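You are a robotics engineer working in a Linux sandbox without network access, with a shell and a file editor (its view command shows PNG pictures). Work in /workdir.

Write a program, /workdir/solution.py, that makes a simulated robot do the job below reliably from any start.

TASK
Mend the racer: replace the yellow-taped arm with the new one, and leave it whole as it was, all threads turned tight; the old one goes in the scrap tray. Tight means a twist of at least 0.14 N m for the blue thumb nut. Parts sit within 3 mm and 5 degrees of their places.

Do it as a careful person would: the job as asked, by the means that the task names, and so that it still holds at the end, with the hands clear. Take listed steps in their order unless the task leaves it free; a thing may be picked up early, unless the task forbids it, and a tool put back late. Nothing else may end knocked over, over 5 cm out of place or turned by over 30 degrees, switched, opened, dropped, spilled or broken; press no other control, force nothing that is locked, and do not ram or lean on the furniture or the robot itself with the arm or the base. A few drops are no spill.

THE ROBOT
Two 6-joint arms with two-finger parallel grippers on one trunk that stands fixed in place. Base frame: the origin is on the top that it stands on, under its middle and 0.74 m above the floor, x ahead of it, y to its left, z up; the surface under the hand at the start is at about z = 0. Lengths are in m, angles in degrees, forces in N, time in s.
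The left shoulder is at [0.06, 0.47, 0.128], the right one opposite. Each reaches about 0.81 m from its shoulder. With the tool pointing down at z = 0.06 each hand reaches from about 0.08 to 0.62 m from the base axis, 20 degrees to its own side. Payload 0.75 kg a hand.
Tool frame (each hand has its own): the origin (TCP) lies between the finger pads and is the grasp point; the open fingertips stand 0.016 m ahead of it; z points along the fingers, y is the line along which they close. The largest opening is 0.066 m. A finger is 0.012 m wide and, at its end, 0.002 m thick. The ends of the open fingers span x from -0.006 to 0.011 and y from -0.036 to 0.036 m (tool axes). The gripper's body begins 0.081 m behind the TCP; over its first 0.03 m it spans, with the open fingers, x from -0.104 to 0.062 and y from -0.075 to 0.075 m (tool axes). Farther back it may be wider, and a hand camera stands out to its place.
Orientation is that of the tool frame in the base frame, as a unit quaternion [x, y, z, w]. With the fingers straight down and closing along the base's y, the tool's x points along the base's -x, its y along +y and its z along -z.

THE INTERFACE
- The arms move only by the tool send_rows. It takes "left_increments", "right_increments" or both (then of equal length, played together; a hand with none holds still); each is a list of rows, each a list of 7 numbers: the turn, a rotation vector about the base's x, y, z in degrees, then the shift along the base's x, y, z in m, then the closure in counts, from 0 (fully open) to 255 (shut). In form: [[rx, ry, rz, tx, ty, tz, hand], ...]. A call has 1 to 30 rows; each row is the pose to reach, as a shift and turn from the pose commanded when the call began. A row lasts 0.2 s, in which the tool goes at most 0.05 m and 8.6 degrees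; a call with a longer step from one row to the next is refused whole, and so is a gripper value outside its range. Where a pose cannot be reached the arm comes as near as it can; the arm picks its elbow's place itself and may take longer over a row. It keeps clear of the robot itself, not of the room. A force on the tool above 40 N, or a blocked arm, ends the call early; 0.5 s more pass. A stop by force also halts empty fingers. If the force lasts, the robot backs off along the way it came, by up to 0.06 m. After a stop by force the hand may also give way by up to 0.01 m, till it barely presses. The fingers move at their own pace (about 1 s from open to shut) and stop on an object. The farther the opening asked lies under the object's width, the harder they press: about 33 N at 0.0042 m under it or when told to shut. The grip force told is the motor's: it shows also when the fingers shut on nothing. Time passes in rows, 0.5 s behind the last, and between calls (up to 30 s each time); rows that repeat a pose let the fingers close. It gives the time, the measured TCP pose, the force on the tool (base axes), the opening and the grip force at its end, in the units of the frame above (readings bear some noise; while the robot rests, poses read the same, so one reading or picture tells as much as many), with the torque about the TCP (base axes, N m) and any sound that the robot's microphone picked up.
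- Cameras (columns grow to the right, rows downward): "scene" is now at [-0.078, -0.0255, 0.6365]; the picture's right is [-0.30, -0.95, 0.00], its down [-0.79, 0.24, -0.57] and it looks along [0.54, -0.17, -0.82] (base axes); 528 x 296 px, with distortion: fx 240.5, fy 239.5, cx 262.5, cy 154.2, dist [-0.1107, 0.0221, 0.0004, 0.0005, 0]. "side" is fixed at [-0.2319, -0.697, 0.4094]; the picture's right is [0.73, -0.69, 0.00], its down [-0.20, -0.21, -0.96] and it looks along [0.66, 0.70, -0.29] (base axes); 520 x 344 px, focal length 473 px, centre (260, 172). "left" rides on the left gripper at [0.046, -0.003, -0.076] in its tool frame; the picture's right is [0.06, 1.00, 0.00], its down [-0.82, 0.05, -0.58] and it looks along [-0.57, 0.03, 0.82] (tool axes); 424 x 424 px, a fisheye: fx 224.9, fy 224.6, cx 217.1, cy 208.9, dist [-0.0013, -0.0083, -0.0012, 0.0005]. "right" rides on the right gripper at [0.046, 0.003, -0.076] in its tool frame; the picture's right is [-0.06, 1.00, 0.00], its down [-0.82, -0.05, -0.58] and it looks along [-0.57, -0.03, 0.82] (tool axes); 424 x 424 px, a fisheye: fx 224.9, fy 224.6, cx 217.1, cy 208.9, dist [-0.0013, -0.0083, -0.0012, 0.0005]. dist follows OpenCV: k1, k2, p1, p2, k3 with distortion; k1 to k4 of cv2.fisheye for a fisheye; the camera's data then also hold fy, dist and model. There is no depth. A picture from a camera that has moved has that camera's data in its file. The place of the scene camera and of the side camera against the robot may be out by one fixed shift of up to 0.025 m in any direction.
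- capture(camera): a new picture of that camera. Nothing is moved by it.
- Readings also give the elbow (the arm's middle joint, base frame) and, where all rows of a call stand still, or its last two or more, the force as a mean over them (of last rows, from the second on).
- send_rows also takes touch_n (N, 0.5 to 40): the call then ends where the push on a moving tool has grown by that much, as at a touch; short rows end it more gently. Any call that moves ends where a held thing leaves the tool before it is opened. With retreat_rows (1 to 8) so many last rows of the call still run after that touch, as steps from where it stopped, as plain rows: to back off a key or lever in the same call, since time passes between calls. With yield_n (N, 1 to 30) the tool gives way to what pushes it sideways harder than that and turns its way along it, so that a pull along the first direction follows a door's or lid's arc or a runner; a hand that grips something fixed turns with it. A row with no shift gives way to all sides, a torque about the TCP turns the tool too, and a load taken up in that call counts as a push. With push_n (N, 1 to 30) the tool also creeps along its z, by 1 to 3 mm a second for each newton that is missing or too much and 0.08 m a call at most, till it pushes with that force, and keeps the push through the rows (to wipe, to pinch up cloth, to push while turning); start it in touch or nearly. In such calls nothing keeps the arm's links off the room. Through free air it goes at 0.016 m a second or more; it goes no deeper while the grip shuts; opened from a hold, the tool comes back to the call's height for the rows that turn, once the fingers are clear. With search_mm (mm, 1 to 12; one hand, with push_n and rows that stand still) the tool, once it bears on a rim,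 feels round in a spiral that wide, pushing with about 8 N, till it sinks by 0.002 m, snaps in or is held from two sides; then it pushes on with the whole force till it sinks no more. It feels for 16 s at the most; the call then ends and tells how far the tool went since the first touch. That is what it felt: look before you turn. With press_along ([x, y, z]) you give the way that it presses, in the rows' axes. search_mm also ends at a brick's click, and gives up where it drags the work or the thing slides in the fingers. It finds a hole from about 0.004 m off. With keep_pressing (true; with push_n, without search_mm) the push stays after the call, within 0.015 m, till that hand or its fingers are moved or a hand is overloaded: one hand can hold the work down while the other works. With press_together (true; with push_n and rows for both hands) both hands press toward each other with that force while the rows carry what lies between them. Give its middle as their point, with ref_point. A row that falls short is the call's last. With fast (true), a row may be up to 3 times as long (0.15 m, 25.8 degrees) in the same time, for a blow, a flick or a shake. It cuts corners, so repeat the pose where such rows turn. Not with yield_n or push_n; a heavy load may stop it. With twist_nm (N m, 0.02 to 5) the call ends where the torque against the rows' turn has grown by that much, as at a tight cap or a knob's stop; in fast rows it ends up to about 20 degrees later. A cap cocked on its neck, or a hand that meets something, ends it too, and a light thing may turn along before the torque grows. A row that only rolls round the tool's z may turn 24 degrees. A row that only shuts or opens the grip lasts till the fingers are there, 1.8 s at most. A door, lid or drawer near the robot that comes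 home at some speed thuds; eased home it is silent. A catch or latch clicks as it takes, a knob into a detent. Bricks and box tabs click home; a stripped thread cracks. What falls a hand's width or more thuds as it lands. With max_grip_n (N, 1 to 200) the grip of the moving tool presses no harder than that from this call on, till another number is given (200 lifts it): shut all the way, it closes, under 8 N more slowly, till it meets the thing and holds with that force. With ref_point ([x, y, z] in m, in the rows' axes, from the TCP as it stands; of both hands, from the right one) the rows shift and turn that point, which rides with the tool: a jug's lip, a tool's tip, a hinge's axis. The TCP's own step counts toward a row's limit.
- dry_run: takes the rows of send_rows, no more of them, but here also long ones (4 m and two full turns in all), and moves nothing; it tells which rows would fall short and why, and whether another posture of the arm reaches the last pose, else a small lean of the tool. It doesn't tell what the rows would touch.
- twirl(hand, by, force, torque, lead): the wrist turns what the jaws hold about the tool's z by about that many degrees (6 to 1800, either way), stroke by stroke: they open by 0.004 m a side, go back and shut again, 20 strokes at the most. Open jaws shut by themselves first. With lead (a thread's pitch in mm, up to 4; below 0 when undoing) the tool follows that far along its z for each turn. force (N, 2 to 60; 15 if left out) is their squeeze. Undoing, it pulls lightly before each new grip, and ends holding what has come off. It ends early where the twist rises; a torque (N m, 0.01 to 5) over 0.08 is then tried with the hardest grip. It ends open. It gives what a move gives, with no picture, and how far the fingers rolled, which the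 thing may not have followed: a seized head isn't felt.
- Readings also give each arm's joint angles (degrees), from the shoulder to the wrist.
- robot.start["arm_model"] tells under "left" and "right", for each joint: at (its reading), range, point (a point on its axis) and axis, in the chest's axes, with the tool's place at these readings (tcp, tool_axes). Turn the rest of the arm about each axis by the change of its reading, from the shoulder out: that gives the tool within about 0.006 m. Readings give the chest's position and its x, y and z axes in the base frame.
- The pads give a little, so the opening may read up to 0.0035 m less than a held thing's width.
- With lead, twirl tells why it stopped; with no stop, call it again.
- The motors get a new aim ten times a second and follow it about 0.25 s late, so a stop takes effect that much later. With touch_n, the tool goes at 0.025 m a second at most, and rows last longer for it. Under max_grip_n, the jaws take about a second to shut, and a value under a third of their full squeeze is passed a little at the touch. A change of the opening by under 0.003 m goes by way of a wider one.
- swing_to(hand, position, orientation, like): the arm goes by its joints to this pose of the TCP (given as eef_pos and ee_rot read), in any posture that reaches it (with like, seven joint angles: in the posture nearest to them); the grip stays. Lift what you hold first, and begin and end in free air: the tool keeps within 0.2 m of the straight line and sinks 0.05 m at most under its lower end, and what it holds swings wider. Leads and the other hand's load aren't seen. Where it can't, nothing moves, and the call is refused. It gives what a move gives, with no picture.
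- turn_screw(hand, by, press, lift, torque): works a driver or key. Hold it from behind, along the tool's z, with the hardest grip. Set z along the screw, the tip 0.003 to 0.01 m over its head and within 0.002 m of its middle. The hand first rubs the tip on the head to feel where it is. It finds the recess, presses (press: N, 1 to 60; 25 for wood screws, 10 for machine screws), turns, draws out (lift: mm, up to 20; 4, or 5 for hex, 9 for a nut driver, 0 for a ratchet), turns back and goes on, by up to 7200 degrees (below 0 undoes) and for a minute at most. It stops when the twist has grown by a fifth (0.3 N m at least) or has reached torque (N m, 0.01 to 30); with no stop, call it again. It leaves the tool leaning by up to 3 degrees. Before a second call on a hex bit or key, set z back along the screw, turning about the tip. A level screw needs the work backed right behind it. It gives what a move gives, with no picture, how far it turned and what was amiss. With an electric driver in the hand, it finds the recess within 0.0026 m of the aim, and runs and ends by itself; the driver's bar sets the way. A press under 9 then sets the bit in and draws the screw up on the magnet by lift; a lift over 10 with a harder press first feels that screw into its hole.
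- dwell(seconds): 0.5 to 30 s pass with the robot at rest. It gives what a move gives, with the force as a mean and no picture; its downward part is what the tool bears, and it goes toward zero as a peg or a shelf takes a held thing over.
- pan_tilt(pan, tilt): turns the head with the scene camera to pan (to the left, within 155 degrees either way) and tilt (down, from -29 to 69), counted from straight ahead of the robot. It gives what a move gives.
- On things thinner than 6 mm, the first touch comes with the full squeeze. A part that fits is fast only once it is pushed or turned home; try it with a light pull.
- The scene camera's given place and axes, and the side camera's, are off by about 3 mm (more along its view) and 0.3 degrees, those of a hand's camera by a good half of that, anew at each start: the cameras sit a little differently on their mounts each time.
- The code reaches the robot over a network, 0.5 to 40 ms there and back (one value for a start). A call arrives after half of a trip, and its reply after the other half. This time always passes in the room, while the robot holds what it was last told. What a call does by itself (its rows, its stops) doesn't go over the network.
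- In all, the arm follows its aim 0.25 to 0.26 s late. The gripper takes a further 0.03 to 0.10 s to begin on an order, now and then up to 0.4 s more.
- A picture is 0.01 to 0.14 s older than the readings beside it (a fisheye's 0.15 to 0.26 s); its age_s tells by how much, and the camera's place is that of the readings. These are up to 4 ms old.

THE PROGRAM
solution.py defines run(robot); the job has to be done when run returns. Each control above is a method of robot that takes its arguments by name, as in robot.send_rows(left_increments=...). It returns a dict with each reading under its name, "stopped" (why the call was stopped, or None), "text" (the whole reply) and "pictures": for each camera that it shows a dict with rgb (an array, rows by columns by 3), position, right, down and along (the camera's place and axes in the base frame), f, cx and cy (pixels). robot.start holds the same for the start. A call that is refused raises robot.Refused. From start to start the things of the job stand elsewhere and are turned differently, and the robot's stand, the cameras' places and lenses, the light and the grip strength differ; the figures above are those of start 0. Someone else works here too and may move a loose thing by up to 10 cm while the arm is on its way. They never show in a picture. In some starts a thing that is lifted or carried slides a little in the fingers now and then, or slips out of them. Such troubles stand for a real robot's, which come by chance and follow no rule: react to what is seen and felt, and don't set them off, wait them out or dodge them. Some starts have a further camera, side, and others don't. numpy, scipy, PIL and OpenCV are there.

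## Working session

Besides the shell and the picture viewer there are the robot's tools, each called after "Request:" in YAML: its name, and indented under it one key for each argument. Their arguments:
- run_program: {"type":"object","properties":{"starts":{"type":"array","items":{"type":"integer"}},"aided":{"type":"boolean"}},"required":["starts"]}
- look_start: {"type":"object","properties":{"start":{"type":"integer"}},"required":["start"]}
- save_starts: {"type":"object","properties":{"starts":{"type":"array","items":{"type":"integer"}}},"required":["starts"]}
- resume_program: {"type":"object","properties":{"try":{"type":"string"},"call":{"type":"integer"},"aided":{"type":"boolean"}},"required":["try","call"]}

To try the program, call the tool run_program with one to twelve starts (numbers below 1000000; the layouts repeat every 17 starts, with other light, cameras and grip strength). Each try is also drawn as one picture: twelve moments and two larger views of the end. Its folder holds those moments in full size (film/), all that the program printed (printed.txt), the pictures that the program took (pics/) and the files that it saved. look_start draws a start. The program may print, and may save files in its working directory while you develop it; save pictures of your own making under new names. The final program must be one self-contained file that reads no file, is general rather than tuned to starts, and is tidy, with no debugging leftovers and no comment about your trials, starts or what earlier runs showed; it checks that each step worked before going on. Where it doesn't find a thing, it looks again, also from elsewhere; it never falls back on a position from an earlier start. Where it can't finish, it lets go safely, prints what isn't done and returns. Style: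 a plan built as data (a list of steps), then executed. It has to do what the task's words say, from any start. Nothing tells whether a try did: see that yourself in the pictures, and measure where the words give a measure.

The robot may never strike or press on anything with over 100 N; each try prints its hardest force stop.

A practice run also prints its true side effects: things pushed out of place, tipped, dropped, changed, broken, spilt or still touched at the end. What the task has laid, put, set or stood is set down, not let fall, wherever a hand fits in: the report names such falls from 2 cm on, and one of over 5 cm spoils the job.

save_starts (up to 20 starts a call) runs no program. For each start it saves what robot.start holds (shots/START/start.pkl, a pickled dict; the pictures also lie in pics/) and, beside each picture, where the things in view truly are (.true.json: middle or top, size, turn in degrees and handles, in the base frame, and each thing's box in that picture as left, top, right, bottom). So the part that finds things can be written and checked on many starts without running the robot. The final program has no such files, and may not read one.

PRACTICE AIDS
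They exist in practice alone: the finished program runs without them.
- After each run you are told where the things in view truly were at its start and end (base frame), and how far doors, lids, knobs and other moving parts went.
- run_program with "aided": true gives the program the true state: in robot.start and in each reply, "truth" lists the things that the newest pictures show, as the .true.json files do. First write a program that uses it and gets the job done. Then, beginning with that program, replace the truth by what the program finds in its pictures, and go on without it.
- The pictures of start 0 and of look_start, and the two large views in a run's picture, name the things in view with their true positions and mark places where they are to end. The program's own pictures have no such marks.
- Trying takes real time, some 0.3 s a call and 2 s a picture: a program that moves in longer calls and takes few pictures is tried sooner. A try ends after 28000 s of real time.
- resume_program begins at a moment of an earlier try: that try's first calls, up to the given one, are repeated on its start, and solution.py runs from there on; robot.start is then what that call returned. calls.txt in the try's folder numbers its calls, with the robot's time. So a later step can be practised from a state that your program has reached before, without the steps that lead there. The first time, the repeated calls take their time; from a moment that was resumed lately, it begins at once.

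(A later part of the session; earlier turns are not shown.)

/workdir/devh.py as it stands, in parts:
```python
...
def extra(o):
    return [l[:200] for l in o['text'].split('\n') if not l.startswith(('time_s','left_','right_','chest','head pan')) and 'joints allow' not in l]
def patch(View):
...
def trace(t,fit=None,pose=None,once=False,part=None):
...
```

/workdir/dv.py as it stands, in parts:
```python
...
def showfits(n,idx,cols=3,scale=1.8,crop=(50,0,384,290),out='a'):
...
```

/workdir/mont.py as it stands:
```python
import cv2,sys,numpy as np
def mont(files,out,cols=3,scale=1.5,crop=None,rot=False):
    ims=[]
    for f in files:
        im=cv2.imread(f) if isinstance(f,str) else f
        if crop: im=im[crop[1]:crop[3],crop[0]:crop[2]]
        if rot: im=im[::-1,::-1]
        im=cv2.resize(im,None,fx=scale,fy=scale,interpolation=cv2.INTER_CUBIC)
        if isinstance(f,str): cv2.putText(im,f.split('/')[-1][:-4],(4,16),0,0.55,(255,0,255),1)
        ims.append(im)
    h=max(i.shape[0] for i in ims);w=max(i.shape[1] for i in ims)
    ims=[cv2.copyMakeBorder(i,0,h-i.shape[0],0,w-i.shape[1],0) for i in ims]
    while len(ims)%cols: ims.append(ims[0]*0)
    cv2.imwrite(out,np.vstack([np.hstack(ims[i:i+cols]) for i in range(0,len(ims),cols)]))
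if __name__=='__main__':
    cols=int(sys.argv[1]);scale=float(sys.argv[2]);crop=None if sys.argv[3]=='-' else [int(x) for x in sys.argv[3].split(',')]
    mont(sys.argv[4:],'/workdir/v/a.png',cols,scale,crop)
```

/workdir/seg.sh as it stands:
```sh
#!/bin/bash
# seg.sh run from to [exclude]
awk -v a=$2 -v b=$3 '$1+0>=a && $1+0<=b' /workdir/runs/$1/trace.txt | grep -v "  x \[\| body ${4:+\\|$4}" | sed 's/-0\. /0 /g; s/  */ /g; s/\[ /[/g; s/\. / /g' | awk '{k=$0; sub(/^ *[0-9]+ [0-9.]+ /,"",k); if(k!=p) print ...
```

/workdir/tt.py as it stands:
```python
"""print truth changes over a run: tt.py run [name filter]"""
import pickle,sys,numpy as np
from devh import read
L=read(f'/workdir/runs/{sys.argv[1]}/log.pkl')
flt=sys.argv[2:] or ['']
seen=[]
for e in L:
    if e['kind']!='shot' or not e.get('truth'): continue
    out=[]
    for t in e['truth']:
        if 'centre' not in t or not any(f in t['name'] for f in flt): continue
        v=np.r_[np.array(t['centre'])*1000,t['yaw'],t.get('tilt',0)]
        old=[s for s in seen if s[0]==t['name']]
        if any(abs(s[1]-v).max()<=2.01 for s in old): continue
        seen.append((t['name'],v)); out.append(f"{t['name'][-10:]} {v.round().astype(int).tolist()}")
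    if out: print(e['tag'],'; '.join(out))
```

Request:
run_program:
  starts: [0,2,4,8,10,14,7,5]
  aided: true

```text
start 0: the program ran to its end; ended at 1401 s after 1025 calls; force stops 0; side effects: none; picture: runs/029_start0/film.png
truly, at the start (base frame, m): arm middle [0.377, -0.172, 0.038], turned -45.0 degrees; arm middle [0.377, -0.077, 0.038], turned 45.0 degrees; arm middle [0.283, -0.078, 0.038], turned 135.0 degrees; arm middle [0.386, -0.367, 0.03], turned 39.0 degrees; silver clamp plate middle [0.33, -0.125, 0.041], turned -90.0 degrees; orange canopy middle [0.33, -0.125, 0.051], turned -90.0 degrees; yellow-taped arm middle [0.283, -0.172, 0.038], turned -135.0 degrees; scrap top [0.42, 0.08, 0.013], turned -90.0 degrees; scrap tray middle [0.42, 0.08, 0.023], turned -90.0 degrees; racer body middle [0.334, -0.125, 0.034], turned -90.0 degrees; green repair board middle [0.33, -0.125, 0.014], turned -90.0 degrees; racer leaflet middle [0.608, -0.134, 0.133], turned -91.0 degrees; landing pad middle [0.366, 0.37, 0.001], its own corners [[0.208, 0.537, 0.001], [0.205, 0.21, 0.001], [0.535, 0.212, 0.001], [0.425, 0.393, 0.001]], 88% lying open; grey wire reel middle [0.699, 0.265, 0.377], turned 90.0 degrees
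truly, at the end (base frame, m): arm middle [0.381, -0.169, 0.038], turned -42.0 degrees; arm middle [0.378, -0.074, 0.038], turned 48.0 degrees; arm middle [0.284, -0.076, 0.038], turned 136.0 degrees; arm middle [0.285, -0.171, 0.038], turned -135.0 degrees; silver clamp plate middle [0.332, -0.124, 0.041], turned -90.0 degrees; blue thumb nut middle [0.288, -0.123, 0.043], turned 134.0 degrees; blue thumb nut middle [0.376, -0.123, 0.044], turned -135.0 degrees; orange canopy middle [0.271, 0.027, 0.023], turned -87.0 degrees; yellow-taped arm middle [0.422, 0.07, 0.034], turned -98.0 degrees; scrap top [0.421, 0.082, 0.013], turned -90.0 degrees; landing pad middle [0.366, 0.37, 0.001], its own corners [[0.208, 0.537, 0.001], [0.205, 0.21, 0.001], [0.535, 0.212, 0.001], [0.425, 0.393, 0.001]], 88% lying open; racer body middle [0.336, -0.123, 0.034], turned -90.0 degrees; green repair board middle [0.331, -0.123, 0.014], turned -90.0 degrees; scrap tray middle [0.421, 0.082, 0.023], turned -90.0 degrees
put on the canopy: the canopy does not go onto its place
Not done: put on the canopy

start 2: the program ran to its end; ended at 265 s after 125 calls; force stops 0; side effects: none; picture: runs/029_start2/film.png
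truly, at the start (base frame, m): arm middle [0.377, -0.122, 0.038], turned -45.0 degrees; arm middle [0.377, -0.028, 0.038], turned 45.0 degrees; arm middle [0.283, -0.028, 0.038], turned 135.0 degrees; arm middle [0.423, -0.27, 0.038], turned 55.0 degrees; silver clamp plate middle [0.33, -0.075, 0.041], turned -90.0 degrees; orange canopy middle [0.33, -0.075, 0.051], turned -90.0 degrees; yellow-taped arm middle [0.283, -0.122, 0.038], turned -135.0 degrees; scrap top [0.42, 0.13, 0.013], turned -90.0 degrees; scrap tray middle [0.42, 0.13, 0.023], turned -90.0 degrees; racer body middle [0.334, -0.075, 0.034], turned -90.0 degrees; green repair board middle [0.33, -0.075, 0.014], turned -90.0 degrees; racer leaflet middle [0.602, -0.066, 0.133], turned -89.0 degrees; landing pad middle [0.366, 0.42, 0.001], its own corners [[0.209, 0.587, 0.001], [0.205, 0.26, 0.001], [0.535, 0.262, 0.001], [0.425, 0.443, 0.001]], 88% lying open; blue wire reel middle [0.699, -0.435, 0.377], turned 90.0 degrees; grey wire reel middle [0.699, 0.315, 0.377], turned 90.0 degrees
truly, at the end (base frame, m): arm middle [0.377, -0.122, 0.038], turned -45.0 degrees; arm middle [0.377, -0.028, 0.038], turned 45.0 degrees; arm middle [0.283, -0.028, 0.038], turned 135.0 degrees; arm middle [0.508, -0.144, 0.035], turned 116.0 degrees; silver clamp plate middle [0.33, -0.075, 0.041], turned -90.0 degrees; orange canopy middle [0.33, -0.075, 0.051], turned -90.0 degrees; yellow-taped arm middle [0.283, -0.122, 0.038], turned -135.0 degrees; scrap top [0.42, 0.13, 0.013], turned -90.0 degrees; landing pad middle [0.366, 0.42, 0.001], its own corners [[0.209, 0.587, 0.001], [0.205, 0.26, 0.001], [0.535, 0.262, 0.001], [0.425, 0.443, 0.001]], 88% lying open; scrap tray middle [0.42, 0.13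, 0.023], turned -90.0 degrees; racer body middle [0.334, -0.075, 0.034], turned -90.0 degrees; green repair board middle [0.33, -0.075, 0.014], turned -90.0 degrees
find the racer, the tray and the new arm: the racer is nowhere to be seen
Not done: find the racer, the tray and the new arm; take off the canopy; take off the front nut; take off the rear nut; take off the clamp plate; lay the taped arm in the scrap tray; put in the new arm; see that arm 1 sits on its pins; see that arm 2 sits on its pins; see that arm 3 sits on its pins; put on the clamp plate; set the front nut on its stud; run the front nut down; set the rear nut on its stud; run the rear nut down; turn the front nut tight; turn the rear nut tight; put on the canopy

start 4: the program ran to its end; ended at 1048 s after 691 calls; force stops 0; side effects: none; picture: runs/029_start4/film.png
truly, at the start (base frame, m): arm middle [0.377, -0.072, 0.038], turned -45.0 degrees; arm middle [0.377, 0.023, 0.038], turned 45.0 degrees; arm middle [0.283, 0.022, 0.038], turned 135.0 degrees; arm middle [0.405, -0.199, 0.038], turned -109.0 degrees; silver clamp plate middle [0.33, -0.025, 0.041], turned -90.0 degrees; orange canopy middle [0.33, -0.025, 0.051], turned -90.0 degrees; yellow-taped arm middle [0.283, -0.072, 0.038], turned -135.0 degrees; scrap top [0.42, 0.18, 0.013], turned -90.0 degrees; scrap tray middle [0.42, 0.18, 0.023], turned -90.0 degrees; racer body middle [0.334, -0.025, 0.034], turned -90.0 degrees; green repair board middle [0.33, -0.025, 0.014], turned -90.0 degrees; racer leaflet middle [0.595, -0.026, 0.133], turned -92.0 degrees; landing pad middle [0.366, 0.47, 0.001], its own corners [[0.208, 0.637, 0.001], [0.205, 0.31, 0.001], [0.535, 0.312, 0.001], [0.425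, 0.493, 0.001]], 88% lying open
truly, at the end (base frame, m): arm middle [0.374, -0.071, 0.04], turned -42.0 degrees; arm middle [0.371, 0.023, 0.04], turned 49.0 degrees; arm middle [0.278, 0.022, 0.045], turned 135.0 degrees; arm middle [0.278, -0.073, 0.046], turned -134.0 degrees; silver clamp plate middle [0.325, -0.026, 0.046], turned -90.0 degrees; blue thumb nut middle [0.281, -0.025, 0.051], turned 107.0 degrees; blue thumb nut middle [0.369, -0.026, 0.046], turned -114.0 degrees; orange canopy middle [0.299, -0.181, 0.023], turned -90.0 degrees; yellow-taped arm middle [0.42, 0.18, 0.034], turned -103.0 degrees; scrap top [0.42, 0.18, 0.013], turned -90.0 degrees; landing pad middle [0.366, 0.47, 0.001], its own corners [[0.208, 0.637, 0.001], [0.205, 0.31, 0.001], [0.535, 0.312, 0.001], [0.425, 0.493, 0.001]], 88% lying open; scrap tray middle [0.42, 0.18, 0.023], turned -90.0 degrees; racer body middle [0.329, -0.026, 0.039], turned -90.0 degrees
turn the front nut tight: the fingers did not close on the front nut
Not done: turn the front nut tight; turn the rear nut tight; put on the canopy

start 8: the program ran to its end; ended at 1292 s after 842 calls; force stops 2, the hardest at 41 N; side effects: none; picture: runs/029_start8/film.png
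truly, at the start (base frame, m): arm middle [0.377, -0.222, 0.038], turned -45.0 degrees; arm middle [0.377, -0.128, 0.038], turned 45.0 degrees; arm middle [0.283, -0.128, 0.038], turned 135.0 degrees; arm middle [0.466, -0.494, 0.016], turned -122.0 degrees; silver clamp plate middle [0.33, -0.175, 0.041], turned -90.0 degrees; orange canopy middle [0.33, -0.175, 0.051], turned -90.0 degrees; yellow-taped arm middle [0.283, -0.222, 0.038], turned -135.0 degrees; scrap top [0.42, 0.03, 0.013], turned -90.0 degrees; scrap tray middle [0.42, 0.03, 0.023], turned -90.0 degrees; racer body middle [0.334, -0.175, 0.034], turned -90.0 degrees; green repair board middle [0.33, -0.175, 0.014], turned -90.0 degrees; racer leaflet middle [0.588, -0.165, 0.133], turned -89.0 degrees; landing pad middle [0.366, 0.32, 0.001], its own corners [[0.209, 0.487, 0.001], [0.205, 0.16, 0.001], [0.535, 0.162, 0.001], [0.425, 0.343, 0.001]], 88% lying open
truly, at the end (base frame, m): arm middle [0.379, -0.221, 0.038], turned -42.0 degrees; arm middle [0.376, -0.126, 0.038], turned 48.0 degrees; arm middle [0.283, -0.128, 0.038], turned 136.0 degrees; arm middle [0.283, -0.223, 0.038], turned -134.0 degrees; silver clamp plate middle [0.33, -0.176, 0.041], turned -90.0 degrees; blue thumb nut middle [0.286, -0.175, 0.043], turned 131.0 degrees; blue thumb nut middle [0.374, -0.175, 0.044], turned -131.0 degrees; orange canopy middle [0.33, -0.175, 0.051], turned -90.0 degrees; yellow-taped arm middle [0.422, 0.022, 0.034], turned -102.0 degrees; scrap top [0.42, 0.03, 0.013], turned -90.0 degrees; landing pad middle [0.366, 0.32, 0.001], its own corners [[0.209, 0.487, 0.001], [0.205, 0.16, 0.001], [0.535, 0.162, 0.001], [0.425, 0.343, 0.001]], 88% lying open; racer body middle [0.334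, -0.175, 0.034], turned -90.0 degrees; green repair board middle [0.33, -0.175, 0.014], turned -90.0 degrees
The racer is mended.

start 10: the program ran to its end; ended at 406 s after 215 calls; force stops 0; side effects: none; picture: runs/029_start10/film.png
truly, at the start (base frame, m): arm middle [0.377, -0.122, 0.038], turned -45.0 degrees; arm middle [0.377, -0.027, 0.038], turned 45.0 degrees; arm middle [0.283, -0.028, 0.038], turned 135.0 degrees; arm middle [0.4, -0.38, 0.026], turned 37.0 degrees; silver clamp plate middle [0.33, -0.075, 0.041], turned -90.0 degrees; orange canopy middle [0.33, -0.075, 0.051], turned -90.0 degrees; yellow-taped arm middle [0.283, -0.122, 0.038], turned -135.0 degrees; scrap top [0.42, 0.13, 0.013], turned -90.0 degrees; scrap tray middle [0.42, 0.13, 0.023], turned -90.0 degrees; racer body middle [0.334, -0.075, 0.034], turned -90.0 degrees; green repair board middle [0.33, -0.075, 0.014], turned -90.0 degrees; racer leaflet middle [0.583, -0.049, 0.133], turned -90.0 degrees; landing pad middle [0.366, 0.42, 0.001], its own corners [[0.208, 0.587, 0.001], [0.205, 0.26, 0.001], [0.535, 0.262, 0.001], [0.425, 0.443, 0.001]], 88% lying open
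truly, at the end (base frame, m): arm middle [0.377, -0.123, 0.038], turned -45.0 degrees; arm middle [0.376, -0.028, 0.038], turned 45.0 degrees; arm middle [0.282, -0.029, 0.038], turned 135.0 degrees; arm middle [0.4, -0.38, 0.026], turned 37.0 degrees; silver clamp plate middle [0.309, -0.185, 0.031], turned -90.0 degrees; blue thumb nut middle [0.327, 0.003, 0.016], turned -156.0 degrees; blue thumb nut middle [0.246, 0.061, 0.016], turned -142.0 degrees; orange canopy middle [0.288, -0.218, 0.023], turned -90.0 degrees; yellow-taped arm middle [0.282, -0.123, 0.038], turned -135.0 degrees; scrap top [0.42, 0.13, 0.013], turned -90.0 degrees; landing pad middle [0.366, 0.42, 0.001], its own corners [[0.208, 0.587, 0.001], [0.205, 0.26, 0.001], [0.535, 0.262, 0.001], [0.425, 0.443, 0.001]], 88% lying open; scrap tray middle [0.42, 0.13, 0.023], turned -90.0 degrees; racer body middle [0.333, -0.076, 0.034], turned -90.0 degrees; green repair board middle [0.33, -0.075, 0.014], turned -90.0 degrees
take off the clamp plate: no grip takes the plate to its place
Not done: take off the clamp plate; lay the taped arm in the scrap tray; put in the new arm; see that arm 1 sits on its pins; see that arm 2 sits on its pins; see that arm 3 sits on its pins; put on the clamp plate; set the front nut on its stud; run the front nut down; set the rear nut on its stud; run the rear nut down; turn the front nut tight; turn the rear nut tight; put on the canopy

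start 14: the program ran to its end; ended at 1299 s after 896 calls; force stops 0; side effects: rq base tipped; rq base is still touched; rq nut1 is still touched; picture: runs/029_start14/film.png
truly, at the start (base frame, m): arm middle [0.377, -0.022, 0.038], turned -45.0 degrees; arm middle [0.377, 0.073, 0.038], turned 45.0 degrees; arm middle [0.283, 0.072, 0.038], turned 135.0 degrees; arm middle [0.379, -0.155, 0.03], turned 95.0 degrees; silver clamp plate middle [0.33, 0.025, 0.041], turned -90.0 degrees; orange canopy middle [0.33, 0.025, 0.051], turned -90.0 degrees; yellow-taped arm middle [0.283, -0.022, 0.038], turned -135.0 degrees; scrap top [0.42, 0.23, 0.013], turned -90.0 degrees; scrap tray middle [0.42, 0.23, 0.023], turned -90.0 degrees; racer body middle [0.334, 0.025, 0.034], turned -90.0 degrees; green repair board middle [0.33, 0.025, 0.014], turned -90.0 degrees; racer leaflet middle [0.608, 0.08, 0.133], turned -89.0 degrees; landing pad middle [0.366, 0.52, 0.001], its own corners [[0.208, 0.687, 0.001], [0.205, 0.36, 0.001], [0.535, 0.362, 0.001], [0.425, 0.543, 0.001]], 88% lying open; grey wire reel middle [0.699, 0.415, 0.377], turned 90.0 degrees
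truly, at the end (base frame, m): arm middle [0.238, 0.355, 0.234], turned -35.0 degrees; arm middle [0.214, 0.446, 0.221], turned 68.0 degrees; arm middle [0.143, 0.419, 0.164], turned 147.0 degrees; arm middle [0.168, 0.328, 0.177], turned -111.0 degrees; silver clamp plate middle [0.188, 0.386, 0.202], turned -75.0 degrees; blue thumb nut middle [0.154, 0.374, 0.177], turned 161.0 degrees; blue thumb nut middle [0.219, 0.4, 0.23], turned -87.0 degrees; orange canopy middle [0.279, -0.198, 0.023], turned -90.0 degrees; yellow-taped arm middle [0.421, 0.231, 0.034], turned -102.0 degrees; scrap top [0.42, 0.231, 0.013], turned -90.0 degrees; racer body middle [0.196, 0.389, 0.199], turned -75.0 degrees; landing pad middle [0.366, 0.52, 0.001], its own corners [[0.208, 0.687, 0.001], [0.205, 0.36, 0.001], [0.535, 0.362, 0.001], [0.425, 0.543, 0.001]], 88% lying open; scrap tray middle [0.42, 0.231, 0.023], turned -90.0 degrees
turn the rear nut tight: the fingers did not close on the rear nut
Not done: turn the rear nut tight; put on the canopy

start 7: the program ran to its end; ended at 888 s after 586 calls; force stops 0; side effects: rq nut1 is still touched; picture: runs/029_start7/film.png
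truly, at the start (base frame, m): arm middle [0.377, -0.072, 0.038], turned -45.0 degrees; arm middle [0.377, 0.023, 0.038], turned 45.0 degrees; arm middle [0.283, 0.022, 0.038], turned 135.0 degrees; arm middle [0.235, -0.264, 0.03], turned 61.0 degrees; silver clamp plate middle [0.33, -0.025, 0.041], turned -90.0 degrees; orange canopy middle [0.33, -0.025, 0.051], turned -90.0 degrees; yellow-taped arm middle [0.283, -0.072, 0.038], turned -135.0 degrees; scrap top [0.42, 0.18, 0.013], turned -90.0 degrees; scrap tray middle [0.42, 0.18, 0.023], turned -90.0 degrees; racer body middle [0.334, -0.025, 0.034], turned -90.0 degrees; green repair board middle [0.33, -0.025, 0.014], turned -90.0 degrees; racer leaflet middle [0.605, 0.029, 0.133], turned -88.0 degrees; landing pad middle [0.366, 0.47, 0.001], its own corners [[0.208, 0.637, 0.001], [0.205, 0.31, 0.001], [0.535, 0.312, 0.001], [0.425, 0.493, 0.001]], 88% lying open
truly, at the end (base frame, m): arm middle [0.377, -0.072, 0.038], turned -44.0 degrees; arm middle [0.376, 0.022, 0.038], turned 46.0 degrees; arm middle [0.282, 0.022, 0.038], turned 134.0 degrees; arm middle [0.283, -0.073, 0.038], turned -135.0 degrees; silver clamp plate middle [0.329, -0.025, 0.042], turned -89.0 degrees; blue thumb nut middle [0.285, -0.026, 0.043], turned 117.0 degrees; blue thumb nut middle [0.377, -0.021, 0.098], turned -56.0 degrees; orange canopy middle [0.335, -0.191, 0.023], turned -180.0 degrees; yellow-taped arm middle [0.42, 0.179, 0.034], turned -102.0 degrees; scrap top [0.42, 0.18, 0.013], turned -90.0 degrees; racer body middle [0.334, -0.025, 0.034], turned -89.0 degrees; green repair board middle [0.33, -0.025, 0.014], turned -90.0 degrees; scrap tray middle [0.42, 0.18, 0.023], turned -90.0 degrees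; racer leaflet middle [0.605, 0.029, 0.133], turned -88.0 degrees; landing pad middle [0.366, 0.47, 0.001], its own corners [[0.208, 0.637, 0.001], [0.205, 0.31, 0.001], [0.535, 0.312, 0.001], [0.425, 0.493, 0.001]], 88% lying open
set the rear nut on its stud: no grip takes the rear nut to its place
take the hand away: no grip takes the rear nut to its place
Not done: set the rear nut on its stud; run the rear nut down; turn the front nut tight; turn the rear nut tight; put on the canopy

start 5: the program ran to its end; ended at 1425 s after 1045 calls; force stops 0; side effects: none; picture: runs/029_start5/film.png
truly, at the start (base frame, m): arm middle [0.377, -0.172, 0.038], turned -45.0 degrees; arm middle [0.377, -0.078, 0.038], turned 45.0 degrees; arm middle [0.283, -0.078, 0.038], turned 135.0 degrees; arm middle [0.343, -0.398, 0.027], turned 86.0 degrees; silver clamp plate middle [0.33, -0.125, 0.041], turned -90.0 degrees; orange canopy middle [0.33, -0.125, 0.051], turned -90.0 degrees; yellow-taped arm middle [0.283, -0.172, 0.038], turned -135.0 degrees; scrap top [0.42, 0.08, 0.013], turned -90.0 degrees; racer body middle [0.334, -0.125, 0.034], turned -90.0 degrees; green repair board middle [0.33, -0.125, 0.014], turned -90.0 degrees; scrap tray middle [0.42, 0.08, 0.023], turned -90.0 degrees; racer leaflet middle [0.596, -0.209, 0.133], turned -94.0 degrees; landing pad middle [0.366, 0.37, 0.001], its own corners [[0.209, 0.537, 0.001], [0.205, 0.21, 0.001], [0.535, 0.212, 0.001], [0.425, 0.393, 0.001]], 88% lying open
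truly, at the end (base frame, m): arm middle [0.38, -0.17, 0.038], turned -42.0 degrees; arm middle [0.376, -0.075, 0.038], turned 49.0 degrees; arm middle [0.284, -0.077, 0.038], turned 134.0 degrees; arm middle [0.284, -0.172, 0.038], turned -135.0 degrees; silver clamp plate middle [0.33, -0.125, 0.041], turned -89.0 degrees; blue thumb nut middle [0.287, -0.125, 0.043], turned 45.0 degrees; blue thumb nut middle [0.375, -0.124, 0.044], turned -144.0 degrees; orange canopy middle [0.277, 0.054, 0.023], turned -88.0 degrees; yellow-taped arm middle [0.42, 0.068, 0.034], turned -97.0 degrees; scrap top [0.42, 0.081, 0.013], turned -90.0 degrees; landing pad middle [0.366, 0.37, 0.001], its own corners [[0.209, 0.537, 0.001], [0.205, 0.21, 0.001], [0.535, 0.212, 0.001], [0.425, 0.393, 0.001]], 88% lying open; racer body middle [0.335, -0.124, 0.034], turned -89.0 degrees; green repair board middle [0.33, -0.124, 0.014], turned -90.0 degrees; racer leaflet middle [0.596, -0.209, 0.133], turned -94.0 degrees; scrap tray middle [0.42, 0.081, 0.023], turned -90.0 degrees
put on the canopy: the canopy does not go onto its place
Not done: put on the canopy
```

```bash
cd /workdir; cat > sm.sh <<'EOF'
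#!/bin/bash
# sm.sh run : troubles and stops, compact
for d in /workdir/runs/$1*; do echo "## $(basename $d)"; grep "TROUBLE\|cpu\| ! \|Error" $d/trace.txt | grep -v "heard: pop\|torque grew" | sed 's/send_rows//; s/TROUBLE //; s/  */ /g' | awk '{k=$0; sub(/^ *[0-9]+ [0-9.]+ /,"",k); if(k!=p){ if(c>1) printf " x%d",c; printf "%s%s %s", (p?"\n":""), $1, substr(k,1,110); c=1} else c++; p=k} END{print ""}'; done
EOF
chmod +x sm.sh; ./sm.sh 029
```

```text
## 029_start0
219 lay the taped arm in the scrap tray: the old arm has slid in the fingers
526 turn the front nut tight: the fingers did not close on the front nut x2
616 turn the rear nut tight: the fingers did not close on the rear nut x2
784 put on the canopy: the canopy does not go onto its place x6
1025 cpu 125
## 029_start10
172 take off the rear nut: the rear nut has slid in the fingers x2
201 ! ['stopped in row 11 (right hand): the held thing left the tool; the commanded pose is now the measured one']
201 take off the clamp plate: a move was stopped: stopped in row 11 (right hand): the held thing left the tool; th
214 take off the clamp plate: no grip takes the plate to its place x5
215 cpu 62
## 029_start14
429 set the rear nut on its stud: the rear nut is not where it was
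468 set the rear nut on its stud: the rear nut has slid in the fingers x2
671 turn the front nut tight: the fingers did not close on the front nut x5
804 turn the rear nut tight: the fingers did not close on the rear nut x6
896 cpu 82
## 029_start2
79 find the racer, the tray and the new arm: the new arm is nowhere to be seen
88 find the racer, the tray and the new arm: the racer is nowhere to be seen x5
125 cpu 42
## 029_start4
597 turn the front nut tight: the fingers did not close on the front nut x6
688 ! ['stopped in row 5 (right hand): the held thing left the tool; the commanded pose is now the measured one']
688 take the hand away: a move was stopped: stopped in row 5 (right hand): the held thing left the tool; the comma
691 cpu 65
## 029_start5
529 turn the front nut tight: the fingers did not close on the front nut x2
625 turn the rear nut tight: the fingers did not close on the rear nut
808 put on the canopy: the canopy does not go onto its place x6
1045 cpu 125
## 029_start7
180 ! ['stopped in row 5 (right hand): the held thing left the tool; the commanded pose is now the measured one']
180 take off the rear nut: a move was stopped: stopped in row 5 (right hand): the held thing left the tool; the co
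208 take off the rear nut: the rear nut has slid in the fingers
585 set the rear nut on its stud: the rear nut has slid in the fingers
586 set the rear nut on its stud: no grip takes the rear nut to its place x5
586 take the hand away: no grip takes the rear nut to its place x6
586 cpu 84
## 029_start8
215 lay the taped arm in the scrap tray: the old arm has slid in the fingers
308 put in the new arm: the new arm has slid in the fingers
567 turn the front nut tight: the fingers did not close on the front nut
584 ! ['stops so far: 1, the hardest at 41 N', 'stopped in row 3 (right hand): the force on the tool passed its li
584 turn the front nut tight: a move was stopped: stopped in row 3 (right hand): the force on the tool passed its 
585 ! ['stops so far: 1, the hardest at 41 N'] x64
654 ! dwell ['stops so far: 1, the hardest at 41 N']
655 ! ['stops so far: 1, the hardest at 41 N'] x12
668 ! ['stops so far: 2, the hardest at 41 N', 'stopped in row 4 (right hand): the force on the tool passed its li
668 turn the rear nut tight: a move was stopped: stopped in row 4 (right hand): the force on the tool passed its l
669 ! ['stops so far: 2, the hardest at 41 N'] x77
752 ! dwell ['stops so far: 2, the hardest at 41 N']
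753 ! ['stops so far: 2, the hardest at 41 N'] x22
787 ! ['heard: snap', 'stops so far: 2, the hardest at 41 N']
789 ! ['stops so far: 2, the hardest at 41 N'] x9
801 put on the canopy: the racer is not seen well
802 ! ['stops so far: 2, the hardest at 41 N'] x14
824 ! ['heard: snap', 'stops so far: 2, the hardest at 41 N']
826 ! ['stops so far: 2, the hardest at 41 N'] x9
839 ! dwell ['stops so far: 2, the hardest at 41 N']
840 ! ['stops so far: 2, the hardest at 41 N'] x2
842 ! dwell ['stops so far: 2, the hardest at 41 N']
842 cpu 111
```

```bash
cd /workdir && sed -i "s/'head pan')) and/'head pan','stops so far')) and/" devh.py && sed -i 's/grep -v "heard: pop\\|torque grew"/grep -v "heard: pop\\|torque grew\\|N.\\]$"/' sm.sh; W=150 ./seg.sh 029_start0 440 760 'rear nut [01]\|front nut [01]' | head -90
```

```text
 441 696.6 miss [[-0.6, -1.2, 3.8]] f [-2.5, -1.2, -0.7]
 443 698.5 miss [[-0.5, -0.4, 0.7]] f [-2.2, -1.1, -0.5]
 446 701.4 miss [[-0.1, -0.0, -2.5]] f [1.4, 1.4, 0.4]
 447 702.8 === set the rear nut on its stud
 460 719.2 height 5.64 model 4.80
 460 719.2 regrip [-0.08 -0.65 -12.99]
 466 732.0 stroke 319 gap 20.3 mz 0.06 True
 469 737.0 height 4.45 model 4.09
 469 737.0 regrip [0.01 -0.35 0.76]
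 471 744.4 stroke 319 gap 20.2 mz 0.08 True
 474 749.1 height 3.56 model 3.56
 474 749.1 regrip [0.54 0.1 0.04]
 476 756.5 stroke 319 gap 20.3 mz 0.05 True
 479 761.1 height 2.86 model 2.86
 479 761.1 regrip [-0.43 -0.38 -0.15]
 481 769.1 stroke 319 gap 20.4 mz 0.05 True
 484 773.8 height 2.12 model 2.15
 484 773.8 regrip [-0.54 -1.09 -2.26]
 487 782.7 stroke 320 gap 20.9 mz 0.07 True
 490 787.6 height 1.42 model 1.42
 490 787.6 regrip [0.27 -1.56 1.58]
 497 799.5 stroke 319 gap 20.0 mz 0.06 True
 500 804.2 height 0.71 model 0.71
 500 804.2 regrip [0.28 -1.5 1.42]
 506 815.9 ! send_rows ['stopped in row 11 (right hand): the torque grew by the amount asked; the commanded pose is now the measured one']
 506 815.9 stroke 225 gap 20.8 mz -0.09 False
 510 819.9 === run the rear nut down
 520 831.1 height -0.16 model -0.16
 520 831.1 regrip [-88.14 1.53 -38.89]
 526 843.2 TROUBLE turn the front nut tight: the fingers did not close on the front nut
 538 856.4 height -0.92 model 0.00
 538 856.4 regrip [-1.17 2.96 -31.21]
 544 865.1 TROUBLE turn the front nut tight: the fingers did not close on the front nut
 556 878.4 height 0.13 model 0.00
 556 878.4 regrip [3.48 6.36 -19.93]
 562 886.9 yaw -164.0
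 570 895.9 twists 0.047 [0.16 0.18 0.15 0.26 0.29 0.2 0.25 0.3 ] gap 20.5
 573 898.4 height 0.08 model 0.06
 573 898.4 regrip [1.42 1.19 4.37]
 575 901.0 yaw 138.0
 583 910.0 twists 0.047 [0.17 0.05 0.17 0.27 0.2 0.14 0.01 0.23] gap 20.2
 586 912.5 height 0.35 model 0.07
 586 912.5 regrip [2.55 2.01 2.27]
 592 920.4 yaw 135.0
 596 924.9 twists 0.047 [0.2 0.14 0.01 0.23 0.21 0.14 0.11 0.34] gap 20.1
 599 927.5 yaw 133.0
 600 928.9 === turn the front nut tight
 610 939.5 height -0.11 model 0.21
 610 939.5 regrip [85.63 2.25 -30.26]
 616 951.4 TROUBLE turn the rear nut tight: the fingers did not close on the rear nut
 628 964.6 height 0.05 model 0.05
 628 964.6 regrip [6.85 0.15 -26.78]
 634 973.9 TROUBLE turn the rear nut tight: the fingers did not close on the rear nut
 646 987.1 height 3.03 model 0.05
 646 987.1 regrip [-2.31 1.52 -15.88]
 652 995.2 yaw -22.0
 660 1004.3 twists 0.038 [0.09 0.09 0.12 0.18 0.14 0.13 0.16 0.18] gap 20.7
 663 1006.7 height 2.71 model 1.54
 663 1006.7 regrip [2.35 -0.08 3.71]
 669 1014.6 yaw -85.0
 677 1023.6 twists 0.038 [0.14 0.04 0.18 0.23 0.23 0.23 0.25 0.35] gap 20.2
 680 1026.5 height 0.97 model 2.13
 680 1026.5 regrip [3.25 1.3 0.32]
 686 1034.7 yaw -124.0
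 691 1040.3 twists 0.038 [0.23 0.25 0.35 0.19 0.08 0.19 0.33 0.31] gap 20.1
 694 1043.0 yaw -136.0
 695 1044.3 === turn the rear nut tight
 695 1044.3 take canopy right False [277.54 -279.86 32.36 0.09 -0.73 178.53] [333.18 -132.18 60.64 0.47 -0.11 178.76]
 700 1052.3 canopy 1.00/339 by [0.9 0.4 -0.1] [-0.4 0 0 ] err [3.6 1 -0.5] y-90 t0/0
 706 1059.6 canopy 1.00/425 by [-0.4 -0.1 0.3] [0.1 0 0 ] err [3.3 0.8 -0.3] y-89 t0/0
 714 1070.2 canopy 1.00/451 by [0.5 3.7 -0.1] [0.2 -0.1 -0.3] err [2.7 0.7 0.5] y-89 t1/1
 718 1077.0 canopy 0.99/428 by [0.4 -0.1 0.2] [-0.1 -0.2 0.1] err [0.3 1.1 0.5] y88 t1/1
 718 1077.0 miss [[0.0, 2.2, 34.6], [0.0, -1.9, 33.6]] f [-1.5, -3.0, -0.5]
 718 1077.0 beside [-1.72 -2.02] askew 4.1
 720 1079.5 canopy 0.98/418 by [-0.1 0 0 ] [0 0 -0.] err [0.2 1.1 0.6] y89 t1/2
 720 1079.5 miss [[0.9, 0.5, 20.8], [0.8, 1.8, 19.3]] f [0.4, 1.0, -1.2]
 720 1079.5 beside [0.13 0.27] askew 1.2
 722 1081.7 canopy 0.96/404 by [1.6 0 -0.1] [0 -2.1 0.2] err [-0.4 0.7 0.7] y88 t3/3
 722 1081.7 miss [[0.6, -0.2, 6.2], [0.6, 0.8, 6.2]] f [-0.8, 0.0, 2.4]
 724 1083.4 canopy 0.96/411 by [0 0 -0.] [0 0 0.] err [1 2.8 0 ] y88 t1/1
 724 1083.4 miss [[0.8, 0.9, 8.0], [0.8, 0.8, 6.9]] f [-1.3, -0.8, -1.1]
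 726 1085.0 canopy 0.98/425 by [0.1 0 0 ] [0 -0.1 0 ] err [-0.1 0.9 0.5] y88 t0/1
 726 1085.0 miss [[2.8, 2.0, 30.3], [2.8, 2.3, 30.1]] f [2.4, 2.2, 0.1]
 726 1085.0 beside [1.27 0.33] askew 0.3
 728 1087.3 canopy 0.99/427 by [0 0 -0.] [0 0 0.] err [-0.1 1 0 ] y88 t1/1
 728 1087.3 miss [[0.8, 1.2, 25.6], [0.8, 1.3, 24.9]] f [-2.6, -3.7, -0.5]
 728 1087.3 beside [-0.42 -0.15] askew 0.1
 730 1089.2 canopy 0.99/424 by [0 0 0.] [0 0 0.] err [-0.4 1.5 0.5] y88 t1/1
 730 1089.2 miss [[0.5, -0.5, 23.0], [0.4, -0.3, 22.5]] f [-0.8, -1.0, -1.1]
 730 1089.2 beside [-0.53 -1.58] askew 0.2
```

```bash
cd /workdir && W=130 ./seg.sh 029_start0 731 830 'beside' | grep "miss" | awk '{print}' | grep ", [5-9]\.[0-9]\]\|, [0-4]\.[0-9]\]" | head -12;  W=130 ./seg.sh 029_start5 730 900 'beside' | grep "miss" | grep ", [0-9]\.[0-9]\]" | head -12; W=130 ./seg.sh 029_start8 770 803 'stops so far: 2, the hardest at 41 N.\]$'; grep " body " runs/029_start8/trace.txt | awk '$1>788' | cut -c1-60 | head -8
```

```text
 740 1097.9 miss [[-0.9, -0.5, 18.9], [-0.9, -0.3, 18.3]] f [0.0, -0.4, 0.3]
 744 1101.8 miss [[-1.9, -2.4, 9.2], [-1.9, -2.1, 7.0]] f [-1.1, -0.8, -0.7]
 746 1103.7 miss [[-1.1, -0.4, 6.0], [-1.1, -0.5, 5.5]] f [-2.6, -1.4, -0.6]
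 748 1105.8 miss [[-1.2, -0.4, 5.7], [-1.4, -1.0, 0.4]] f [-2.9, -2.7, 5.5]
 756 1113.1 miss [[-0.6, -0.1, 8.4], [-0.6, -0.2, 6.8]] f [-0.1, -0.5, -0.9]
 758 1115.0 miss [[0.1, -0.6, 6.1], [0.1, -0.5, 6.0]] f [-0.9, -0.1, -0.2]
 760 1117.1 miss [[0.3, 0.2, 5.9], [0.3, -0.4, 5.0]] f [-1.9, -4.7, 5.1]
 776 1131.9 miss [[-1.7, -2.3, 15.6], [-1.7, -2.6, 15.2]] f [-0.2, -0.1, 0.1]
 780 1136.1 miss [[0.8, 0.1, 11.8], [0.8, -0.1, 10.8]] f [0.9, 0.5, 0.4]
 782 1138.2 miss [[0.2, 0.9, 5.8], [0.2, 0.7, 6.0]] f [1.8, 0.9, 2.0]
 784 1140.3 miss [[0.3, 1.1, 5.9], [0.4, 0.7, 5.8]] f [-1.5, -2.5, 8.3]
 787 1144.1 miss [[-0.9, 0.6, 27.3], [-0.9, 1.1, 27.4]] f [-0.2, 0.2, 0.0]
 738 1100.8 miss [[2.2, 0.5, 23.0], [2.2, 1.1, 22.2]] f [-0.6, -0.8, 0.1]
 742 1104.6 miss [[0.4, 0.7, 23.4], [0.4, 1.2, 22.9]] f [-0.8, -0.6, 0.0]
 760 1120.7 miss [[2.7, 1.1, 18.5], [2.7, 1.5, 19.1]] f [-0.1, 1.8, 0.1]
 764 1124.5 miss [[-1.4, -1.8, 9.1], [-1.4, -1.6, 7.0]] f [-0.1, 0.6, -0.7]
 766 1126.4 miss [[-1.5, -1.3, 6.0], [-1.5, -1.3, 5.6]] f [-0.1, -0.7, 1.4]
 768 1128.5 miss [[-0.8, 0.8, 4.9], [-0.9, -0.1, 0.8]] f [-1.5, -0.7, 3.0]
 770 1130.1 miss [[-1.1, 2.5, 27.3], [-1.1, 2.6, 27.5]] f [1.6, 1.8, 0.3]
 780 1140.2 miss [[-0.2, 0.3, 8.9], [-0.2, 0.0, 7.7]] f [1.1, 0.2, -0.9]
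 782 1142.2 miss [[-0.4, -1.0, 5.7], [-0.4, -0.9, 5.9]] f [-0.4, -0.4, 0.6]
 784 1144.3 miss [[-0.9, 0.5, 5.2], [-1.0, -0.1, 0.7]] f [-0.6, -1.5, 3.9]
 786 1146.0 miss [[-1.5, 1.1, 28.7], [-1.5, 1.3, 28.5]] f [1.0, 1.7, 0.3]
 792 1151.7 miss [[-0.2, 0.2, 9.0], [-0.2, 0.2, 8.1]] f [-0.3, 0.0, -1.8]
 770 1208.9 canopy 0.99/430 by [-0.1 0 0.1] [0 0.1 0 ] err [0.2 1.9 0 ] y-90 t1/1
 770 1208.9 miss [[6.3, 2.5, 33.6], [6.3, 3.1, 34.8]] f [-1.0, -1.7, 0.0]
 770 1208.9 beside [4.38 0.65] askew 0.6
 772 1211.4 canopy 1.00/432 by [0 0 -0.] [0 0 -0.] err [0.5 1.1 0 ] y-89 t1/1
 772 1211.4 miss [[4.5, -0.1, 20.3], [4.5, -0.1, 21.2]] f [-1.0, -1.5, -0.7]
 772 1211.4 beside [3.63 -1.08] askew 0.1
 774 1213.3 canopy 1.00/428 by [0 0 -0.] [0 0 -0.] err [-0.6 0.9 0.3] y-89 t1/1
 774 1213.3 miss [[3.4, 0.8, 20.8], [3.4, 0.8, 21.4]] f [0.0, -1.1, -0.6]
 774 1213.3 beside [2.48 -0.26] askew 0.0
 776 1215.2 canopy 1.00/429 by [0 0 0.] [0 0 -0.] err [0.3 1.1 0.2] y-89 t1/1
 776 1215.2 miss [[5.4, -0.0, 21.5], [5.4, 0.2, 22.4]] f [-1.0, -0.7, -0.8]
 776 1215.2 beside [4.34 -1.02] askew 0.2
 778 1217.1 canopy 0.99/426 by [0 0 -0.] [0 0 0.] err [-0.5 1.1 0.6] y-89 t0/0
 778 1217.1 miss [[-0.5, 2.1, 19.5], [-0.5, 2.3, 19.7]] f [-0.4, -0.8, -0.9]
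 778 1217.1 beside [-1.24 1.34] askew 0.2
 780 1218.8 canopy 0.99/431 by [0 0 -0.] [0 0 -0.] err [0.1 0.1 0.2] y-90 t1/1
 780 1218.8 miss [[0.0, -2.3, 19.9], [-0.0, -1.8, 20.1]] f [-1.9, -0.1, -0.8]
 780 1218.8 beside [-0.81 -2.98] askew 0.5
 782 1220.5 canopy 0.99/428 by [0 0 0.] [0 0 0.] err [-0.4 0.6 0.3] y-89 t0/0
 782 1220.5 miss [[0.6, 0.6, 17.9], [0.6, 0.7, 18.0]] f [-1.4, -0.4, -0.7]
 782 1220.5 beside [-0.01 0 ] askew 0.1
 784 1222.6 canopy 0.99/424 by [-0.1 -0.1 0 ] [0 0.1 0 ] err [-0.6 1.1 0.6] y-89 t2/1
 784 1222.6 miss [[0.1, -0.1, 9.2], [0.1, 0.0, 7.9]] f [0.9, 0.7, -1.3]
 786 1224.5 canopy 0.98/414 by [0 0 -0.] [0 0 0.] err [-0.2 0.8 0.6] y-89 t0/1
 786 1224.5 miss [[0.8, 0.9, 5.4], [0.8, 1.2, 5.8]] f [-0.1, 1.0, -1.1]
 788 1226.7 canopy 0.99/421 by [-0.1 0.1 0 ] [0.1 0.1 0 ] err [0.1 1 0.2] y-90 t0/0
 788 1226.7 miss [[-1.0, 0.4, 0.0], [-1.0, -0.1, -0.2]] f [-2.0, -1.4, 0.0]
 791 1229.7 canopy 0.98/331 by [-0.7 -0.3 -0.1] [0 -0.1 -0.4] err [0.3 0.6 -0.2] y-90 t0/0
 791 1229.7 miss [[-0.8, 0.0, -0.2], [-0.8, -0.6, -0.0]] f [1.3, 0.8, 1.5]
 801 1241.4 TROUBLE put on the canopy: the racer is not seen well
 801 1241.4 take canopy right False [332.9 -170.47 60.4 -0.18 0.1 0.58] [332.9 -170.47 60.4 -0.18 0.1 0.58]
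 791 1229.7 body 0.74/304 at [ 330.8 -171.  0.3 -0.2 0.1 0.4
 795 1234.3 body 0.64/286 at [ 329.7 -170.1 0.4 -0.5 0.3 1.1
 795 1234.3 body 0.57/66 at [ 329.3 -169.1 0.3 -0.1 0.  1. ]
 798 1237.4 body 0.74/267 at [ 329.9 -170.8 0.1 -0.3 0.3 0.8
 798 1237.4 body 0.98/69 at [ 329.3 -171.1 0.2 0.  0. -0.5] 
 801 1241.4 body 0.61/279 at [ 329.8 -170.7 0. -0.2 0.1 0.6]
 801 1241.4 body 0.83/85 at [ 329.2 -170.6 -0.2 -0. -0. -0.5
 805 1246.2 body 0.75/354 at [ 330. -171.6 0.5 -0.4 0.  0.6]
```

```bash
cd /workdir && W=150 ./seg.sh 029_start2 0 90 'cal \[' | head -50
```

```text
 4 7.5 spot racer 0.68 0.84/352 at [339.3 -91.9 -6.3 -3.5 -0.2 -0.8] by [4 -0.5 -6.3] [-3.5 -0.2 -0.8]
 4 7.5 spot racer 0.67 0.79/341 at [339.3 -91.9 -6.4 -0.3 5.7 179.1] by [2.7 0.7 -6.4] [-3.6 -0.2 -0.9]
 4 7.5 spot racer 0.43 0.47/202 at [339.5 -93.8 -1.2 -9 -7.8 -177.4] by [-13.3 -4.6 -1.2] [-5.5 5.3 -7.8]
 4 7.5 spot racer 0.40 0.18/35 at [568.1 -207.7 1.1 -2.5 -8 3.9] by [8.9 3.1 1.1] [-1.8 -8.2 -6.1]
 6 12.4 spot racer 0.68 0.84/497 at [337.7 -89.9 -5.2 -0.6 5.7 179.3] by [-3 -1.3 -5.2] [-3.6 -0.4 -0.6]
 6 12.4 spot racer 0.65 0.90/532 at [337.6 -89.9 -5.2 -3.6 -0.4 -0.6] by [-1.7 -2.5 -5.2] [-3.6 -0.4 -0.6]
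 6 12.4 spot racer 0.44 0.19/121 at [344.8 -91.1 -1.7 -11.2 -6.7 -173.8] by [-8 -5.9 -1.7] [-5.1 7 -4.3]
 6 12.4 spot racer 0.44 0.47/272 at [338.6 -90.2 -5.6 -4.2 -8.5 1.1] by [15.4 0.6 -5.6] [-3.5 -8.9 -8.9]
 18 32.9 tape [np.float32(0.0), np.float32(0.0), np.float32(1.0), np.float32(0.0)]
 23 42.0 spot tray 0.92 0.85/88 at [422.1 139.6 -2.9 -0.1 -0.1 90.6] by [-6 -1.1 -2.9] [0 -0.2 10.6]
 23 42.0 spot tray 0.92 0.86/89 at [421.9 139.5 -2.7 0 0.1 90.6] by [2 -1.2 -2.7] [-0.1 0.1 0.6]
 23 42.0 spot tray 0.91 0.87/90 at [422 139.6 -2.9 -0.1 -0.1 -89.5] by [2 -3.7 -2.9] [-0.1 0 0.5]
 23 42.0 spot tray 0.88 0.87/90 at [422.2 139.6 -3 0.1 -0.1 -89.4] by [-2 0.4 -3 ] [0 -0.2 -9.4]
 25 47.6 spot tray 0.97 0.81/136 at [420.7 135.8 -0.1 -0.7 0.7 90.4] by [0.8 -4.9 -0.1] [-0.9 0 0.4]
 25 47.6 spot tray 0.96 0.84/136 at [420.8 135.8 -0.1 -0.5 -0.8 -89.5] by [0.7 -3.4 -0.1] [-0.8 -0.2 0.5]
 25 47.6 spot tray 0.93 0.51/71 at [421.5 165.8 -1 -3.3 -2.4 90.6] by [-6.6 -2.9 -1 ] [-0.9 -3.6 10.6]
 25 47.6 spot tray 0.93 0.77/124 at [421.3 138 -0.8 -2.1 0.2 90.2] by [-6.8 -14.8 -0.8] [-1.5 -1.1 10.2]
 25 47.6 spot tray 0.97 0.83/135 at [420.8 135.8 -0.1 -0.5 -0.8 -89.5] by [-1.3 -3.7 2.8] [-0.7 -0.2 0 ]
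 29 58.2 spot new arm 0.73 0.94/88 at [393.3 -315.2 0.8 0.3 -1.9 55.7] by [-8.8 -2.4 22.9] [-9.8 5.5 -4.4]
 29 58.2 spot new arm 0.54 0.42/33 at [424 -334.9 23.1 -73.2 -41.1 49.9] by [8.5 1.4 6.3] [-0.2 15.2 10.5]
 29 58.2 spot new arm 0.50 0.43/36 at [370.5 -304.4 36.9 93.6 53.5 44 ] by [2.4 1.7 20.1] [-0.2 12.5 1.7]
 29 58.2 spot new arm 0.48 0.39/33 at [370.6 -315.7 21.8 97.9 51.3 57.2] by [1.7 9.3 5.1] [8.7 8.1 -2.4]
 37 71.0 spot new arm 0.27 0.46/17 at [338.3 -63.7 23.9 -35.1 113.5 -111.6] by [-1.6 0.3 7.2] [0.9 -3.1 -0.2]
 37 71.0 spot new arm 0.17 0.56/26 at [329.8 -79.8 -21.2 -12.3 -12.8 -124.9] by [7.8 -4.5 0.8] [-3 -3.6 -5.1]
 61 129.3 spot racer 0.60 0.88/525 at [332.9 -81.9 -2.6 0.7 -3.1 -4.7] by [0.7 -3.3 -2.6] [0.4 -3.2 5.3]
 61 129.3 spot racer 0.51 0.78/474 at [332.8 -81.8 -2.6 -4.7 -1 175.2] by [1.5 -5 -2.6] [0.7 -3 -4.7]
 61 129.3 spot racer 0.51 0.78/475 at [332.8 -81.8 -2.6 -4.7 -1 175.2] by [5 -4.4 -2.6] [0.4 -3.1 5.3]
 61 129.3 spot racer 0.47 0.88/535 at [332.9 -81.9 -2.6 0.7 -3.2 -4.7] by [-3.8 -2.7 -2.6] [0.7 -3.2 -4.7]
 77 163.6 spot new arm 0.39 0.58/13 at [340.4 -39.9 -20.6 12.8 -5.3 138.2] by [0.8 -1.3 1.4] [-1.3 -2 -1.3]
 77 163.6 spot new arm 0.36 0.53/8 at [436.8 -18.1 -14.5 18.7 -10.8 128.5] by [4.4 -0.7 7.5] [4.2 1.6 -0.5]
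 77 163.6 spot new arm 0.34 0.43/8 at [318.1 -42.1 -19.5 16 -8 124.2] by [2.6 0.1 2.6] [1.2 1 5 ]
 77 163.6 spot new arm 0.31 0.90/23 at [349.7 -15.5 -1.2 2.9 -2 155.7] by [0 5.2 -1.2] [2 1.6 5.8]
 79 171.1 TROUBLE find the racer, the tray and the new arm: the new arm is nowhere to be seen
 88 188.8 TROUBLE find the racer, the tray and the new arm: the racer is nowhere to be seen
```

```bash
cd /workdir && python3 tt.py 029_start2 arm | cut -c1-200; python3 -c "
from dv import *
showfits('029_start2',['27','29','31','33','35','37'],3,1.0,(0,0,424,330))"
```

```text
c4 arm [377, -122, 38, -45, 0]; arm [377, -28, 38, 45, 0]; arm [283, -28, 38, 135, 0]; arm [423, -270, 38, 55, 0]; -taped arm [283, -122, 38, -135, 0]
c32 arm [508, -144, 35, 116, 69]
```

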